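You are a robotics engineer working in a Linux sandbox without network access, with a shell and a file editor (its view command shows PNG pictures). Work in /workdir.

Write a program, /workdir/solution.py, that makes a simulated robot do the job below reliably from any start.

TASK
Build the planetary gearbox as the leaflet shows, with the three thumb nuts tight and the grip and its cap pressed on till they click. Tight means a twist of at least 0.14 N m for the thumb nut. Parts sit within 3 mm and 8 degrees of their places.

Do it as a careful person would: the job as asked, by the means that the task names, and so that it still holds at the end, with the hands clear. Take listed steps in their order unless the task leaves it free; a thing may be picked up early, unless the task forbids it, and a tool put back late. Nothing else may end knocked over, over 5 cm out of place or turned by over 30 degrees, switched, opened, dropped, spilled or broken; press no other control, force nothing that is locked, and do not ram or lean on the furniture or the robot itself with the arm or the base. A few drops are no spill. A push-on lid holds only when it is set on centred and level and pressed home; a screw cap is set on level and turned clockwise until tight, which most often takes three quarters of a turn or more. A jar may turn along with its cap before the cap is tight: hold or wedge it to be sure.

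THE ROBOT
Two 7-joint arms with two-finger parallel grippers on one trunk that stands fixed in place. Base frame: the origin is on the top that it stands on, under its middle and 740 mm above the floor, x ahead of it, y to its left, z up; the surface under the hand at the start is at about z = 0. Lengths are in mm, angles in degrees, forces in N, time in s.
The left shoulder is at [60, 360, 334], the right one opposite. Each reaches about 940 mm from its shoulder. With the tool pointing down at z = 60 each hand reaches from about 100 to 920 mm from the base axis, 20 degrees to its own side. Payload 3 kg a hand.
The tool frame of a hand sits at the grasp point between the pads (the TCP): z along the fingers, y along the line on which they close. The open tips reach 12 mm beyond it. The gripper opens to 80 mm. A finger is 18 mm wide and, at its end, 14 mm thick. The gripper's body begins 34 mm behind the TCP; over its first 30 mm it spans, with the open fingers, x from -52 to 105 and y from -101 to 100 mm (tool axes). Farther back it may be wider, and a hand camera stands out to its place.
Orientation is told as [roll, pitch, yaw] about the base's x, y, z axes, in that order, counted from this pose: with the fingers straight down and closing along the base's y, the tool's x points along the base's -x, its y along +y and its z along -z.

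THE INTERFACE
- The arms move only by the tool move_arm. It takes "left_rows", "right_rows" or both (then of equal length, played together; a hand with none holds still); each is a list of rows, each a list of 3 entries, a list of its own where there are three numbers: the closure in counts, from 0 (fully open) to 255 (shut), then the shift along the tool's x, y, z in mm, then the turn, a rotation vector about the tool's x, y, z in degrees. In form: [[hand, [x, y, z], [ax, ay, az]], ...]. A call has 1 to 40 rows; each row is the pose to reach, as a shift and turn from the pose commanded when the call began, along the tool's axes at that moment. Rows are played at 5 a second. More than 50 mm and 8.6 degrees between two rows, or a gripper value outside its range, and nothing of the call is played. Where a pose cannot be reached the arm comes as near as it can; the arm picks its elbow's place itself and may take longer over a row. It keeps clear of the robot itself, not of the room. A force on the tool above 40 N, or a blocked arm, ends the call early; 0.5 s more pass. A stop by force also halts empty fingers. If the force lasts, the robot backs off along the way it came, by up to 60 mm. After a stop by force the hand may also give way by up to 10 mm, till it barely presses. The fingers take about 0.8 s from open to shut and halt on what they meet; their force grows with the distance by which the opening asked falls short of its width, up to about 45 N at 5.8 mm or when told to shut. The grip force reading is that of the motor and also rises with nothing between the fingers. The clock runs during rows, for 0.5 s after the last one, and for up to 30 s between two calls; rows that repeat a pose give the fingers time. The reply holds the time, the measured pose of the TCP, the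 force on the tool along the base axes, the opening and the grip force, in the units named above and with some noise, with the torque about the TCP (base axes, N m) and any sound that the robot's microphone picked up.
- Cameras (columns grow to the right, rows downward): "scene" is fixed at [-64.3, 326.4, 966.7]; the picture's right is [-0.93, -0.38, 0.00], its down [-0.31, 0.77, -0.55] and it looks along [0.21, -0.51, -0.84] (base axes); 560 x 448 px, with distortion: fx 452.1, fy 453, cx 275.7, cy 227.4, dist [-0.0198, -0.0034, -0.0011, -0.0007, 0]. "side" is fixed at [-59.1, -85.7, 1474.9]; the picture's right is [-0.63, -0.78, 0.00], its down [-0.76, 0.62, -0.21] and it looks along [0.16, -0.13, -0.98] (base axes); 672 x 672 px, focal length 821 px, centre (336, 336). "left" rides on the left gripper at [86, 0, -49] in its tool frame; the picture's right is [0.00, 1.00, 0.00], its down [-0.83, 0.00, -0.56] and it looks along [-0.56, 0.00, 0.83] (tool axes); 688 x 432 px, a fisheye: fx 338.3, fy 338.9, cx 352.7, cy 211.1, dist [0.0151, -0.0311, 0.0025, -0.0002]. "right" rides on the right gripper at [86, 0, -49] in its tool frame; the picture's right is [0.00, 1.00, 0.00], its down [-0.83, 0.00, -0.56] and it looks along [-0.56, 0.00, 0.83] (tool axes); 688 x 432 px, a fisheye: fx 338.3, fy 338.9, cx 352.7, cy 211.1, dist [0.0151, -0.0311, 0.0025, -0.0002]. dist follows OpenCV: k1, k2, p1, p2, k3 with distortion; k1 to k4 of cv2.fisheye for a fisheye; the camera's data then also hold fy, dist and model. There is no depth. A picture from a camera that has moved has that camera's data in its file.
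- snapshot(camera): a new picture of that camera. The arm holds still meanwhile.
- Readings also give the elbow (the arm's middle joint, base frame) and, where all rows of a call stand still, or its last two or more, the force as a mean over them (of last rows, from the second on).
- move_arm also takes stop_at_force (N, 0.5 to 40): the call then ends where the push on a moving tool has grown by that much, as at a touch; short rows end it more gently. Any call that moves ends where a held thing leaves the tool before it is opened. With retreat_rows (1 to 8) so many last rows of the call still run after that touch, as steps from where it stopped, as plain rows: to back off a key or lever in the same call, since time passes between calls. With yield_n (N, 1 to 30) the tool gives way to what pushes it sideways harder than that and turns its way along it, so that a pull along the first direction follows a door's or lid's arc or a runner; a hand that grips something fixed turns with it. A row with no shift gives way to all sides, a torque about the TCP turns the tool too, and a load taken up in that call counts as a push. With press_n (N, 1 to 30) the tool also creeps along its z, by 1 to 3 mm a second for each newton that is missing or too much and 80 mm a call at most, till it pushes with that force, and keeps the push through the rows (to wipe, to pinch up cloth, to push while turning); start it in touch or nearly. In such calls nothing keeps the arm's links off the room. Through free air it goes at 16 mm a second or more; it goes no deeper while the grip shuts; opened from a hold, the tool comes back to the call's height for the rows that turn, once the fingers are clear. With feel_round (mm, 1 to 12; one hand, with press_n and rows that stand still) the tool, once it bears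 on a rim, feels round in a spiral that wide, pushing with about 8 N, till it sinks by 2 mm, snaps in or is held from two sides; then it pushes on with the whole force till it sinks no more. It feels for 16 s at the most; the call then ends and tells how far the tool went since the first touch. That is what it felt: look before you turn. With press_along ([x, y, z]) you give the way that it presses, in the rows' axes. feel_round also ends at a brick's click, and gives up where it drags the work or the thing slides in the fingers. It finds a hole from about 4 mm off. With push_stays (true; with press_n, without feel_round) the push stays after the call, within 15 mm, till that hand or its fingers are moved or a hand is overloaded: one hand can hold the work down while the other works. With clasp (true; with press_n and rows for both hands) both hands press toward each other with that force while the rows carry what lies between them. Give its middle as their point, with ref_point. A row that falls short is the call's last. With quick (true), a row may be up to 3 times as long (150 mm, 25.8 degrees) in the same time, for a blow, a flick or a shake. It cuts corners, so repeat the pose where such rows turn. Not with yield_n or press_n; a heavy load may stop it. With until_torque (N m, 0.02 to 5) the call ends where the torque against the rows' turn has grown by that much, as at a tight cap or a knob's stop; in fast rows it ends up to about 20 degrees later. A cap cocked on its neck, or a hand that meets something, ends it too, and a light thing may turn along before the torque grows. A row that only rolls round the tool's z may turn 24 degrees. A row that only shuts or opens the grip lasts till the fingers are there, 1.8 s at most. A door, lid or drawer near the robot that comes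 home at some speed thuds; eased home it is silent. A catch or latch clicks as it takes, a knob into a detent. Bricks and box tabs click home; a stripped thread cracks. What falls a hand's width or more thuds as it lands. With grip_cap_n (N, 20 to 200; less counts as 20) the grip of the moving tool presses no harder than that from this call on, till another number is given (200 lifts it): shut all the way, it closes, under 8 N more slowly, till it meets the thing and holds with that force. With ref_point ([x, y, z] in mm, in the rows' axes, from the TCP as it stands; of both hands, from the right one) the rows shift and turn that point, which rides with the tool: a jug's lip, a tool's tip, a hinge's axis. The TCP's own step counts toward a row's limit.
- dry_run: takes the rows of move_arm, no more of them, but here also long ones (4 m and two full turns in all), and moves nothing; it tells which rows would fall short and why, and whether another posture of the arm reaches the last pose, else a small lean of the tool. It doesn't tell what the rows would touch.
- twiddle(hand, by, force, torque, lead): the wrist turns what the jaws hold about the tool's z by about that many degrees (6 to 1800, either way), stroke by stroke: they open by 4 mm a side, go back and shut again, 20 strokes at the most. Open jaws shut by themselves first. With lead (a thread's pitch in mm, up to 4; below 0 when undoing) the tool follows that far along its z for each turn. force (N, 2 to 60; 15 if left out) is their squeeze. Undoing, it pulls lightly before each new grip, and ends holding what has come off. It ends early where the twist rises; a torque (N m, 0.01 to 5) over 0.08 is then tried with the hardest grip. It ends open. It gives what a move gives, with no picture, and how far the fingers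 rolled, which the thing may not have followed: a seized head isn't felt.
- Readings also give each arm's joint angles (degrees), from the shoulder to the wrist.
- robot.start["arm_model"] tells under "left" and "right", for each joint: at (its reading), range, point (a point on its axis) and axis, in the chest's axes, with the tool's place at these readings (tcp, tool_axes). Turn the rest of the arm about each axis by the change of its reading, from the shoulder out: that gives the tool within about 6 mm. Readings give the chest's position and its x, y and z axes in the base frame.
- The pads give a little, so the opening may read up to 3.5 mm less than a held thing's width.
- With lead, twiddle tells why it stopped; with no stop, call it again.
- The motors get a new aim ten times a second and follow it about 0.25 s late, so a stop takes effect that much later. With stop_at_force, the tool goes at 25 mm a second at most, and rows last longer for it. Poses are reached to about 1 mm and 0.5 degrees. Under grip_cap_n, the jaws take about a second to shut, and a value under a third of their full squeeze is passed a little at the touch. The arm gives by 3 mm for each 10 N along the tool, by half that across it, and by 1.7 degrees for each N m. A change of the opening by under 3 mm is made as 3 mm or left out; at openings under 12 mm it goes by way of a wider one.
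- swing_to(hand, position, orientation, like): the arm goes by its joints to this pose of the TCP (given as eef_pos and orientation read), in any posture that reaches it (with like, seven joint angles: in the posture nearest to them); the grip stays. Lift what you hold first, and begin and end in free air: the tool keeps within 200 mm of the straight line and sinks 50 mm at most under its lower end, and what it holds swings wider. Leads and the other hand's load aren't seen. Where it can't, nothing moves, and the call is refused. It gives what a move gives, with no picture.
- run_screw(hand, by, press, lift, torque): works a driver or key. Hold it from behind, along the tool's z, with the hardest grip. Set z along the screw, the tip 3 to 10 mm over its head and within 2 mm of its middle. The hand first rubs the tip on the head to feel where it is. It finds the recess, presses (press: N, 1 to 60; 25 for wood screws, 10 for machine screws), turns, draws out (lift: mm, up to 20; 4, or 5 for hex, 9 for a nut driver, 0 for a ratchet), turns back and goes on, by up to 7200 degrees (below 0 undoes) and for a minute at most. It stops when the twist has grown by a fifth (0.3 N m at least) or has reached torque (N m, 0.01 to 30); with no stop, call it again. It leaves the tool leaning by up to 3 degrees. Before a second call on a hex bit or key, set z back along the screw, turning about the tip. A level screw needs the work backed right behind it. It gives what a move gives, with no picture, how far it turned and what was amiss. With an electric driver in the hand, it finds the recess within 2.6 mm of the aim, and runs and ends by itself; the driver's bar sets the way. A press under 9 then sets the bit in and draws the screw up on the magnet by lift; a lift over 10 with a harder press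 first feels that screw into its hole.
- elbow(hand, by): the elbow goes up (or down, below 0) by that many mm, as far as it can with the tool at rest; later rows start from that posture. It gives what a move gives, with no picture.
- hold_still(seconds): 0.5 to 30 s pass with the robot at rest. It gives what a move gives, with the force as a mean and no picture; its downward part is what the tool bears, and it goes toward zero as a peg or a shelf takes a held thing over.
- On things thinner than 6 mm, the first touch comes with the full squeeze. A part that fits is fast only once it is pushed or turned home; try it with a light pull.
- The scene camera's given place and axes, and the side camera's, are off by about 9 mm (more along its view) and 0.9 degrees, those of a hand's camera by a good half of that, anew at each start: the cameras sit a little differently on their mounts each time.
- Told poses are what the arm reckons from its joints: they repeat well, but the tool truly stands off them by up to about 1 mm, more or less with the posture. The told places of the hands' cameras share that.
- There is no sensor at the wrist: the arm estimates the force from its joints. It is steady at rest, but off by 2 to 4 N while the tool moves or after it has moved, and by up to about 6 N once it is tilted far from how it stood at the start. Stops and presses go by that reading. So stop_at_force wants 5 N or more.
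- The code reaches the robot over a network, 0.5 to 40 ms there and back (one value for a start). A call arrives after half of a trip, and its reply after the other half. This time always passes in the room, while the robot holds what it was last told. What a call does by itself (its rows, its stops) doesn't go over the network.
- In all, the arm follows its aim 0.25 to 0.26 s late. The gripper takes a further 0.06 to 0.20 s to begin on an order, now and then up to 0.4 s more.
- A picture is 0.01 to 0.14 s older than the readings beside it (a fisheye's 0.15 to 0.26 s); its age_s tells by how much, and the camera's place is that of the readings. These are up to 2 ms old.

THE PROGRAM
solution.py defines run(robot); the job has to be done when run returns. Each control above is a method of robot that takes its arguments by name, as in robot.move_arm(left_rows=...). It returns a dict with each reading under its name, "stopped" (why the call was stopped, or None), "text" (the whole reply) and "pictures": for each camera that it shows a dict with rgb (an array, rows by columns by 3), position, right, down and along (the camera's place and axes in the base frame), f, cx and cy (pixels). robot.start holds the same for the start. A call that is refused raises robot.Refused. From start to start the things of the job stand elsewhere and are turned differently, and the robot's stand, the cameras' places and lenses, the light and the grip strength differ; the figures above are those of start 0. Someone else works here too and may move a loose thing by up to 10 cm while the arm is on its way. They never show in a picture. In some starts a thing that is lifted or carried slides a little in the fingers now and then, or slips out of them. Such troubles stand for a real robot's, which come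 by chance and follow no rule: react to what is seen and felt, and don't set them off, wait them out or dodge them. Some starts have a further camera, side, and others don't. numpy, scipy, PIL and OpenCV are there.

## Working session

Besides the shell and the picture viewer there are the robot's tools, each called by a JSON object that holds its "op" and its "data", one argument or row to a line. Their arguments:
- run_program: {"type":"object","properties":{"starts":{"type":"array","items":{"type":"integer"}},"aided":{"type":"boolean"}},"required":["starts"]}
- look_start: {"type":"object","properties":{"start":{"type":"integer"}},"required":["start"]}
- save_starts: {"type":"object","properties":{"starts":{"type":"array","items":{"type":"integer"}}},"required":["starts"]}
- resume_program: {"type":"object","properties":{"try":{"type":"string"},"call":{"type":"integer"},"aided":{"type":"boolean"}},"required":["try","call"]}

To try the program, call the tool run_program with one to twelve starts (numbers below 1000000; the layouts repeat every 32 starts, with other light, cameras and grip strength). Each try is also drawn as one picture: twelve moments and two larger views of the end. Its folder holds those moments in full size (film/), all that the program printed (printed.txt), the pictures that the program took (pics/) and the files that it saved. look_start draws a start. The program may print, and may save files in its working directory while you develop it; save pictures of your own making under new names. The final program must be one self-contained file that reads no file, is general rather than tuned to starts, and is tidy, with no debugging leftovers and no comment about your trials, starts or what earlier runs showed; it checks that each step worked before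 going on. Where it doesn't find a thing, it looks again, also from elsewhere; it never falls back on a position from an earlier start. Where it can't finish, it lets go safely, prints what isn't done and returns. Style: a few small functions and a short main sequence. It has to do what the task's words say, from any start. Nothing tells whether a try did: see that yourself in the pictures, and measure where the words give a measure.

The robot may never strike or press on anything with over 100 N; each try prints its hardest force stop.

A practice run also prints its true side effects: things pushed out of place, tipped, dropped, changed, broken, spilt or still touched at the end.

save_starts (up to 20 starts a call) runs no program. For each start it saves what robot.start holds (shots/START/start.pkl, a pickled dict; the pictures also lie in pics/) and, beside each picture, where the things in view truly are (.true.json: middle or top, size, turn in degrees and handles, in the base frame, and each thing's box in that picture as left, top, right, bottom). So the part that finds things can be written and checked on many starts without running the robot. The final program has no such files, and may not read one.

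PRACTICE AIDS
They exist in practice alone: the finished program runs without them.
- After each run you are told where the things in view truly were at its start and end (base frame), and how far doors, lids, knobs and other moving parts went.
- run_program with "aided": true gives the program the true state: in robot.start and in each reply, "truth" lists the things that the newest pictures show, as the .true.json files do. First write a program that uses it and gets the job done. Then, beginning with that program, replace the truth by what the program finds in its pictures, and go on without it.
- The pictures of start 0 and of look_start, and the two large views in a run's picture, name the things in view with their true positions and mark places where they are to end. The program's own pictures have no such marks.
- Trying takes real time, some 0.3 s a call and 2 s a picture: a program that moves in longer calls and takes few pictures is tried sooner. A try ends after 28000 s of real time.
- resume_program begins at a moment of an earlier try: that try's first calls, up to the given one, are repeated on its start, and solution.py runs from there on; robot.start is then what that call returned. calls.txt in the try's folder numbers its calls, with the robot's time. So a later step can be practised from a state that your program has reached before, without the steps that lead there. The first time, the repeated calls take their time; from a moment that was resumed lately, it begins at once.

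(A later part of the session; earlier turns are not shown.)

```bash
cd /workdir/dev; ls; cat mk.sh; wc -l s*.py
```

```text
ba.py
cal23_left.pkl
cal23_right.pkl
cam.py
devlib.py
e1.py
e10.py
e11.py
e12.py
e13.py
e14.py
e15.py
e16.py
e17.py
e18.py
e19.py
e2.py
e20.py
e21.py
e22.py
e3.py
e4.py
e5.py
e6.py
e7.py
e8.py
e9.py
ends.py
guard.pkl
guard2.pkl
guardp.npy
lay.py
layouts.pkl
lib0.py
mk.sh
mont.py
off.py
ol.py
old
ovl.py
plan.py
plan.txt
plan1.txt
plan2.txt
plan3a.txt
plan3b.txt
pm.py
prof.py
route_old.txt
s1_basics.py
s2_room.py
s2b_parts.py
s3_arm.py
s4_sight.py
s5_bench.py
s6_work.py
sh.py
shapefit.py
t1.py
t10.py
t11.py
t12.py
t13.py
t14.py
t15.py
t16.py
t17.py
t18.py
t19.py
t2.py
t20.py
t21.py
t22.py
t23.py
t24.py
t25.py
t26.py
t27.py
t28.py
t29.py
t3.py
t30.py
t31.py
t32.py
t33.py
t34.py
t35.py
t36.py
t37.py
t38.py
t39.py
t4.py
t40.py
t41.py
t42.py
t43.py
t44.py
t5.py
t6.py
t7.py
t8.py
t9.py
vis.py
#!/bin/bash
cd /workdir/dev; cat s1_basics.py s2_room.py s2b_parts.py s3_arm.py s4_sight.py s5_bench.py s6_work.py "$@" > /workdir/solution.py
   83 s1_basics.py
   74 s2_room.py
  131 s2b_parts.py
  359 s3_arm.py
  270 s4_sight.py
  241 s5_bench.py
  355 s6_work.py
   15 sh.py
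   40 shapefit.py
 1568 total
```

```bash
cd /workdir/dev; cat s1_basics.py s2_room.py s2b_parts.py
```

```text
"""Builds the planetary gearbox of the leaflet with two arms and their hand cameras.

Lengths are in mm and angles in degrees; a pose is a 4 x 4 matrix in the base frame.
"""
import contextlib
import copy
from dataclasses import dataclass

import cv2
import numpy as np
from scipy import ndimage
from scipy.optimize import least_squares
from scipy.spatial.transform import Rotation

UP = np.array([0.0, 0.0, 1.0])


class Trouble(Exception):
    """A step did not work out; it may be tried again."""


def frame(position=(0, 0, 0), rotvec=(0, 0, 0)):
    result = np.eye(4)
    result[:3, :3] = Rotation.from_rotvec(rotvec, degrees=True).as_matrix()
    result[:3, 3] = position
    return result


def about(point, rotvec):
    """A turn about a point."""
    return frame(point, rotvec) @ frame(-np.asarray(point))


def tool_pose(position, yaw=0.0, pitch=0.0, roll=0.0):
    """The tool's pose for an orientation as the robot tells it."""
    result = frame(position)
    result[:3, :3] = Rotation.from_euler("xyz", [roll, pitch, yaw], degrees=True).as_matrix() * [-1, 1, -1]
    return result


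MOUNT = np.array([[0, -0.8269, -0.5623, 86], [1, 0, 0, 0], [0, -0.5623, 0.8269, -49], [0, 0, 0, 1]])


def viewing_pose(eye, target, yaw):
    """The tool's pose that has its camera at the eye, looking at the target, turned by about that yaw."""
    along = np.subtract(target, eye) / length(np.subtract(target, eye))
    down = np.cross(along, polar(1, yaw + 90))
    down /= length(down)
    camera = frame(eye)
    camera[:3, :3] = np.transpose([np.cross(down, along), down, along])
    return camera @ np.linalg.inv(MOUNT)


def carry(pose, points):
    return np.asarray(points, float) @ pose[:3, :3].T + pose[:3, 3]


def polar(radius, angle, height=0.0):
    radius, angle, height = np.broadcast_arrays(radius, np.radians(angle), height)
    return np.stack([radius * np.cos(angle), radius * np.sin(angle), height], -1)


def bearing_of(vector):
    return np.degrees(np.arctan2(vector[..., 1], vector[..., 0]))


def tilt_of(pose):
    return np.degrees(np.arccos(np.clip(pose[..., 2, 2], -1, 1)))


def mismatch(poses, other):
    """About how far apart two poses are, counting a degree as a millimetre."""
    return np.abs((poses - other) * [60, 60, 60, 1]).max((-2, -1))


def wrap(angle, period=360.0):
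    return (angle + period / 2) % period - period / 2


def length(vectors):
    return np.linalg.norm(vectors, axis=-1)


# ---------------------------------------------------------------- what the arms must keep clear of

def chain(start, end, radius, count):
    """Balls (x, y, z, radius) in a row."""
    return np.c_[np.linspace(start, end, count), np.full(count, radius)]


def placed(balls, poses):
    """The balls as each of the poses carries them: an array [pose, ball, 4]."""
    centres = balls[:, :3] @ poses[:, :3, :3].transpose(0, 2, 1) + poses[:, None, :3, 3]
    return np.concatenate([centres, np.broadcast_to(balls[:, 3:], centres.shape[:2] + (1,))], -1)


def ball_gaps(balls, others):
    """For each ball, the gap to the nearest of the others."""
    squares = (balls[..., :3] ** 2).sum(-1)[..., None] + (others[:, :3] ** 2).sum(-1) \
        - 2 * balls[..., :3] @ others[:, :3].T
    return (np.sqrt(np.maximum(squares, 0)) - others[:, 3]).min(-1) - balls[..., 3]


def drum_gaps(balls, drums):
    """For each ball, the gap to the nearest of some upright drums (x, y, radius, height)."""
    beside = length(balls[..., None, :2] - drums[:, :2]) - drums[:, 2]
    above = balls[..., None, 2] - drums[:, 3]
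    outside = np.hypot(np.maximum(beside, 0), np.maximum(above, 0))
    return (outside + np.minimum(np.maximum(beside, above), 0)).min(-1) - balls[..., 3]


def box_gaps(balls, low, high):
    beyond = np.maximum(low - balls[..., :3], balls[..., :3] - high)
    return length(np.maximum(beyond, 0)) + np.minimum(beyond.max(-1), 0) - balls[..., 3]


MAST = np.vstack([chain((0, 0, 70), (-170, 0, 1000), 26, 36), chain((-69, 0, 92), (16, 0, 92), 26, 5)])
MAST_PLATE = np.array([[-95, -26, 103], [78, 26, 115]])
MAST_FOOT = [(-3, 0, 51, 53), (-3, 0, 40, 100)]
LEAFLET_SLOPE = np.array([-0.9, 0.0, 0.436])
LEAFLET_HEIGHT, LEAFLET_WIDTH = 265, 420
BACK_WALL, CLUTTER_FROM, CLUTTER_HEIGHT = 790, 620, 75

# Gaps are told in threes: to the furniture, to what stands on the table, and to the zones that the robot keeps out of.
LEAST_GAPS, AMPLE_GAPS, TRAVEL_GAPS = np.array([[0, 0, -3.5], [20, 9, 25], [35, 18, 18]])[..., None]


class Room:
    """The walls, the clutter along the table's far edge, the leaflet, the robot's fixed parts and what lies about."""

    def __init__(self, shoulders):
        self.wall = 650.0
        self.leaflet, self.leaflet_reach = frame((430, 0, 0)), 600.0
        self.drums = np.zeros((1, 4))
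        self.feet, self.zones = np.array(MAST_FOOT), MAST
        for x, y, _ in shoulders:
            inward = y - 6 * np.sign(y)
            self.feet = np.vstack([self.feet, (x, y, 74, 60), (x, y, 64, 140), (x - 70, y, 96, 25), (x - 55, y, 80, 100)])
            self.zones = np.vstack([self.zones, chain((x + 6, inward, 70), (x + 6, inward, 129), 96, 3),
                                    chain((x - 75, y, 72), (x - 35, (y + inward) / 2, 71), 94, 2),
                                    chain((x, y, 181), (x, y, 300), 70, 4)])

    def leaflet_gaps(self, points):
        depth, aside, height = np.moveaxis(carry(np.linalg.inv(self.leaflet), points), -1, 0)
        return np.maximum.reduce([LEAFLET_SLOPE[0] * depth + LEAFLET_SLOPE[2] * height,
                                  height - LEAFLET_HEIGHT, abs(aside) - self.leaflet_reach])

    def furniture_gaps(self, balls):
        x, y, z, radius = np.moveaxis(balls, -1, 0)
        clutter = np.maximum(CLUTTER_FROM - x, z - CLUTTER_HEIGHT)
        return np.minimum.reduce([BACK_WALL - x, self.wall - y, self.leaflet_gaps(balls[..., :3]), clutter]) - radius

    def table_gaps(self, balls):
        return np.minimum.reduce([3 * (balls[..., 2] - balls[..., 3]), box_gaps(balls, *MAST_PLATE),
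                                  drum_gaps(balls, np.vstack([self.drums, self.feet]))])


# ---------------------------------------------------------------- the parts, as sets of convex solids

def block(x, y, z):
    return np.array(np.meshgrid(x, y, z), float).reshape(3, -1).T


def drum(*rims, at=(0, 0, 0)):
    """A round solid through these rims (radius, height)."""
    return np.vstack([polar(radius, np.arange(0, 360, 10), height) for radius, height in rims]) + at


def around(count, *solids):
    return [carry(frame(rotvec=360 * k / count * UP), solid) for k in range(count) for solid in solids]


def hoop(inner, outer, heights, count):
    return around(count, np.vstack([polar(r, np.array([-180, 0, 180]) / count, z) for r in (inner, outer) for z in heights]))


def tooth(*sections):
    """A gear's tooth through these sections (radius, half its width), from root to tip; both its ends are ridged."""
    flanks = [block([radius], (-half, half), (2.3, 11.6)) for radius, half in sections]
    return np.vstack(flanks + [block([sections[0][0], sections[1][0]], [0], (0, 14.2))])


@dataclass(eq=False)
class Kind:
    name: str
    hue: str
    solids: list
    radius: float
    height: float
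    waist: float           # the height at which it shows widest from above
    blob: tuple            # the inner and outer radius of its colour there
    holds: tuple = ()      # the tool's poses for holding it, in its own frame
    width: float = 0       # what the fingers span then
    period: float = 15     # it looks the same when turned by this
    trials: int = 1        # how many turns to try within the period; 1 for what is round
    rests: tuple = (0,)    # the heights at which its underside may lie
    drums: tuple = ()      # upright drums (x, y, radius, height) that enclose it
    hidden: tuple = ()     # solids that don't have its colour

    def __post_init__(self):
        self.drums = self.drums or [(0, 0, self.radius, self.height)]
        self.hull = np.vstack(self.solids + list(self.hidden))
        self.berth = max(16, 0.7 * self.radius)  # the room to leave between it and the posts when it is carried
        self.lift = 54 + self.berth


def from_above(*heights):
    return [tool_pose(height * UP) for height in heights]


GEAR = [drum((17, 0), (17, 14))] + around(12, tooth((16, 3.2), (21.2, 2.2), (23.8, 0.7)))
LUG = carry(frame(rotvec=45 * UP), block((80, 103.7), (-9.8, 9.8), (1, 4)))
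LOBE = np.vstack([block([21], (-6.3, 6.3), (15.3, 26.4)), block([23.9], (-2.4, 2.4), (15.3, 26.4))])
SPOKE = drum((11.1, 18), (11.1, 26), at=(42, 0, 0)), drum((6.6, 0), (6.6, 18), at=(42, 0, 0)), block((0, 42), (-7.3, 7.3), (18, 26))

PLATE = Kind("base plate", "black", [drum((85.5, 1), (85.5, 14.7))], 86, 15, 12, (0, 85))
BASE = Kind("base", "black", PLATE.solids + around(4, LUG), 104, 60, 12, (0, 85))
BEARING = Kind("bearing", "pink", hoop(6.1, 9.1, [7], 18), 11, 7, 7, (5, 9), from_above(8.5, 14), 22, rests=(15, 0),
               hidden=[drum((11, 0), (11, 7))])
RACE = Kind("bearing", "grey", [drum((9.1, 0), (10.8, 0.7), (10.8, 6.3), (9.1, 7))], 11, 7, 3.5, (0, 9))  # one on its rim
SUN = Kind("sun gear", "yellow", GEAR + [drum((8.9, 14), (8.9, 32.5)), drum((5.9, 32), (5.9, 43.7), (4.9, 44.7))],
           24, 45, 9, (0, 20), from_above(28), 18, period=30, trials=6, drums=[(0, 0, 24, 14), (0, 0, 9, 45)])
PLANET = Kind("planet gear", "teal", GEAR + [drum((12.9, 14), (12.9, 23.8))], 24, 24, 11, (0, 20), from_above(27.5), 26, period=30, trials=6,
              drums=[(0, 0, 24, 14), (0, 0, 13, 24)])
RING = Kind("ring gear", "orange", hoop(67, 77, (0, 14.7), 36) + around(36, tooth((68, 4.5), (63.4, 2.7), (60.5, 1.2))),
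            77, 15, 10, (64, 77), [tool_pose(polar(68.7, 5, 18), yaw) for yaw in (95, -85)], 16.7, period=10, trials=5,
            drums=[(x, y, 10, 15) for x, y, _ in polar(68.5, np.arange(0, 360, 10))])
BRIDGE = Kind("bridge", "white", [drum((17.1, 18), (17.1, 26))] + around(3, *SPOKE),
              53, 26, 25, (10, 17), [tool_pose((24.7, 0, 30.5), yaw) for yaw in (0, 180)], 14.6, period=120, trials=20,
              drums=[(0, 0, 17, 26)] + [(x, y, 11, 26) for r in (24, 42) for x, y, _ in polar(r, [0, 120, 240])])
NUT = Kind("thumb nut", "yellow", [drum((11.9, 4), (12.4, 4.5), (12.4, 13.4), (11.9, 14)), drum((7.8, 0), (7.8, 5))],
           12.5, 14, 9, (0, 12), from_above(15.5), 24.6)
GRIP = Kind("grip", "red", [drum((23.1, 15.3), (23.1, 26.4)), drum((10, 0), (10, 16)), drum((6, 26), (6, 35))] + around(12, LOBE),
            24, 35, 22, (0, 23), from_above(28.5), 47.8, period=30, trials=6, drums=[(0, 0, 24, 27), (0, 0, 6, 35)])
CAP = Kind("cap", "black", [drum((10.9, 0), (10.9, 10.9), (7.4, 14.4))], 11, 15, 8, (0, 11), from_above(15.5), 22)
COUNTS = {RING: 1, BRIDGE: 1, GRIP: 1, SUN: 1, PLANET: 3, BEARING: 4, NUT: 3, CAP: 1}


@dataclass(eq=False)
class Part:
    kind: Kind
    pose: np.ndarray
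    score: float = 1.0
    distance: float = 0.0  # from which it was seen
    askew: bool = False    # it is tipped, or lies on something

    @property
    def place(self):
        return self.pose[:2, 3]

    @property
    def heights(self):
        return carry(self.pose, self.kind.hull)[:, 2]

    def drums(self):
        if self.askew:
            return [(x, y, radius, z + radius) for x, y, z, radius in self.balls()]
        return [(*carry(self.pose, (x, y, 0))[:2], radius, self.pose[2, 3] + height) for x, y, radius, height in self.kind.drums]

    def balls(self):
        balls = [(x, y, z, radius) for x, y, radius, height in self.kind.drums
                 for z in (0.6 * radius, max(height - radius, 0.6 * radius))]
        return placed(np.array(balls), self.pose[None])[0]


@dataclass(eq=False)
class Seat:
    kind: Kind
    pose: np.ndarray       # in the base's frame
    entry: float           # the height of the part's underside where it first meets something
    short: float = 0       # lowering ends this much above its place

    @property
    def release(self):
        return frame(self.short * UP) @ self.pose

    @property
    def lift(self):
        """From there up to where it is clear of the posts and all else."""
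        return max(self.entry, 60) + self.kind.berth - self.release[2, 3]


POSTS = polar(42, [0, 120, 240])
SEATS = ([Seat(BEARING, frame(14.5 * UP), 22, 3.5)] + [Seat(BEARING, frame(post + 14.5 * UP), 60, 12) for post in POSTS]
         + [Seat(SUN, frame(13.7 * UP), 22)] + [Seat(PLANET, frame(post + 13.7 * UP, 15 * UP), 60) for post in POSTS]
         + [Seat(RING, frame(12 * UP), 28), Seat(BRIDGE, frame(21 * UP), 60)]
         + [Seat(NUT, frame(post + 47.3 * UP), 60, 7.2) for post in POSTS]
         + [Seat(GRIP, frame(48 * UP), 59, 1.3), Seat(CAP, frame(74.8 * UP), 83, 1.3)])
```

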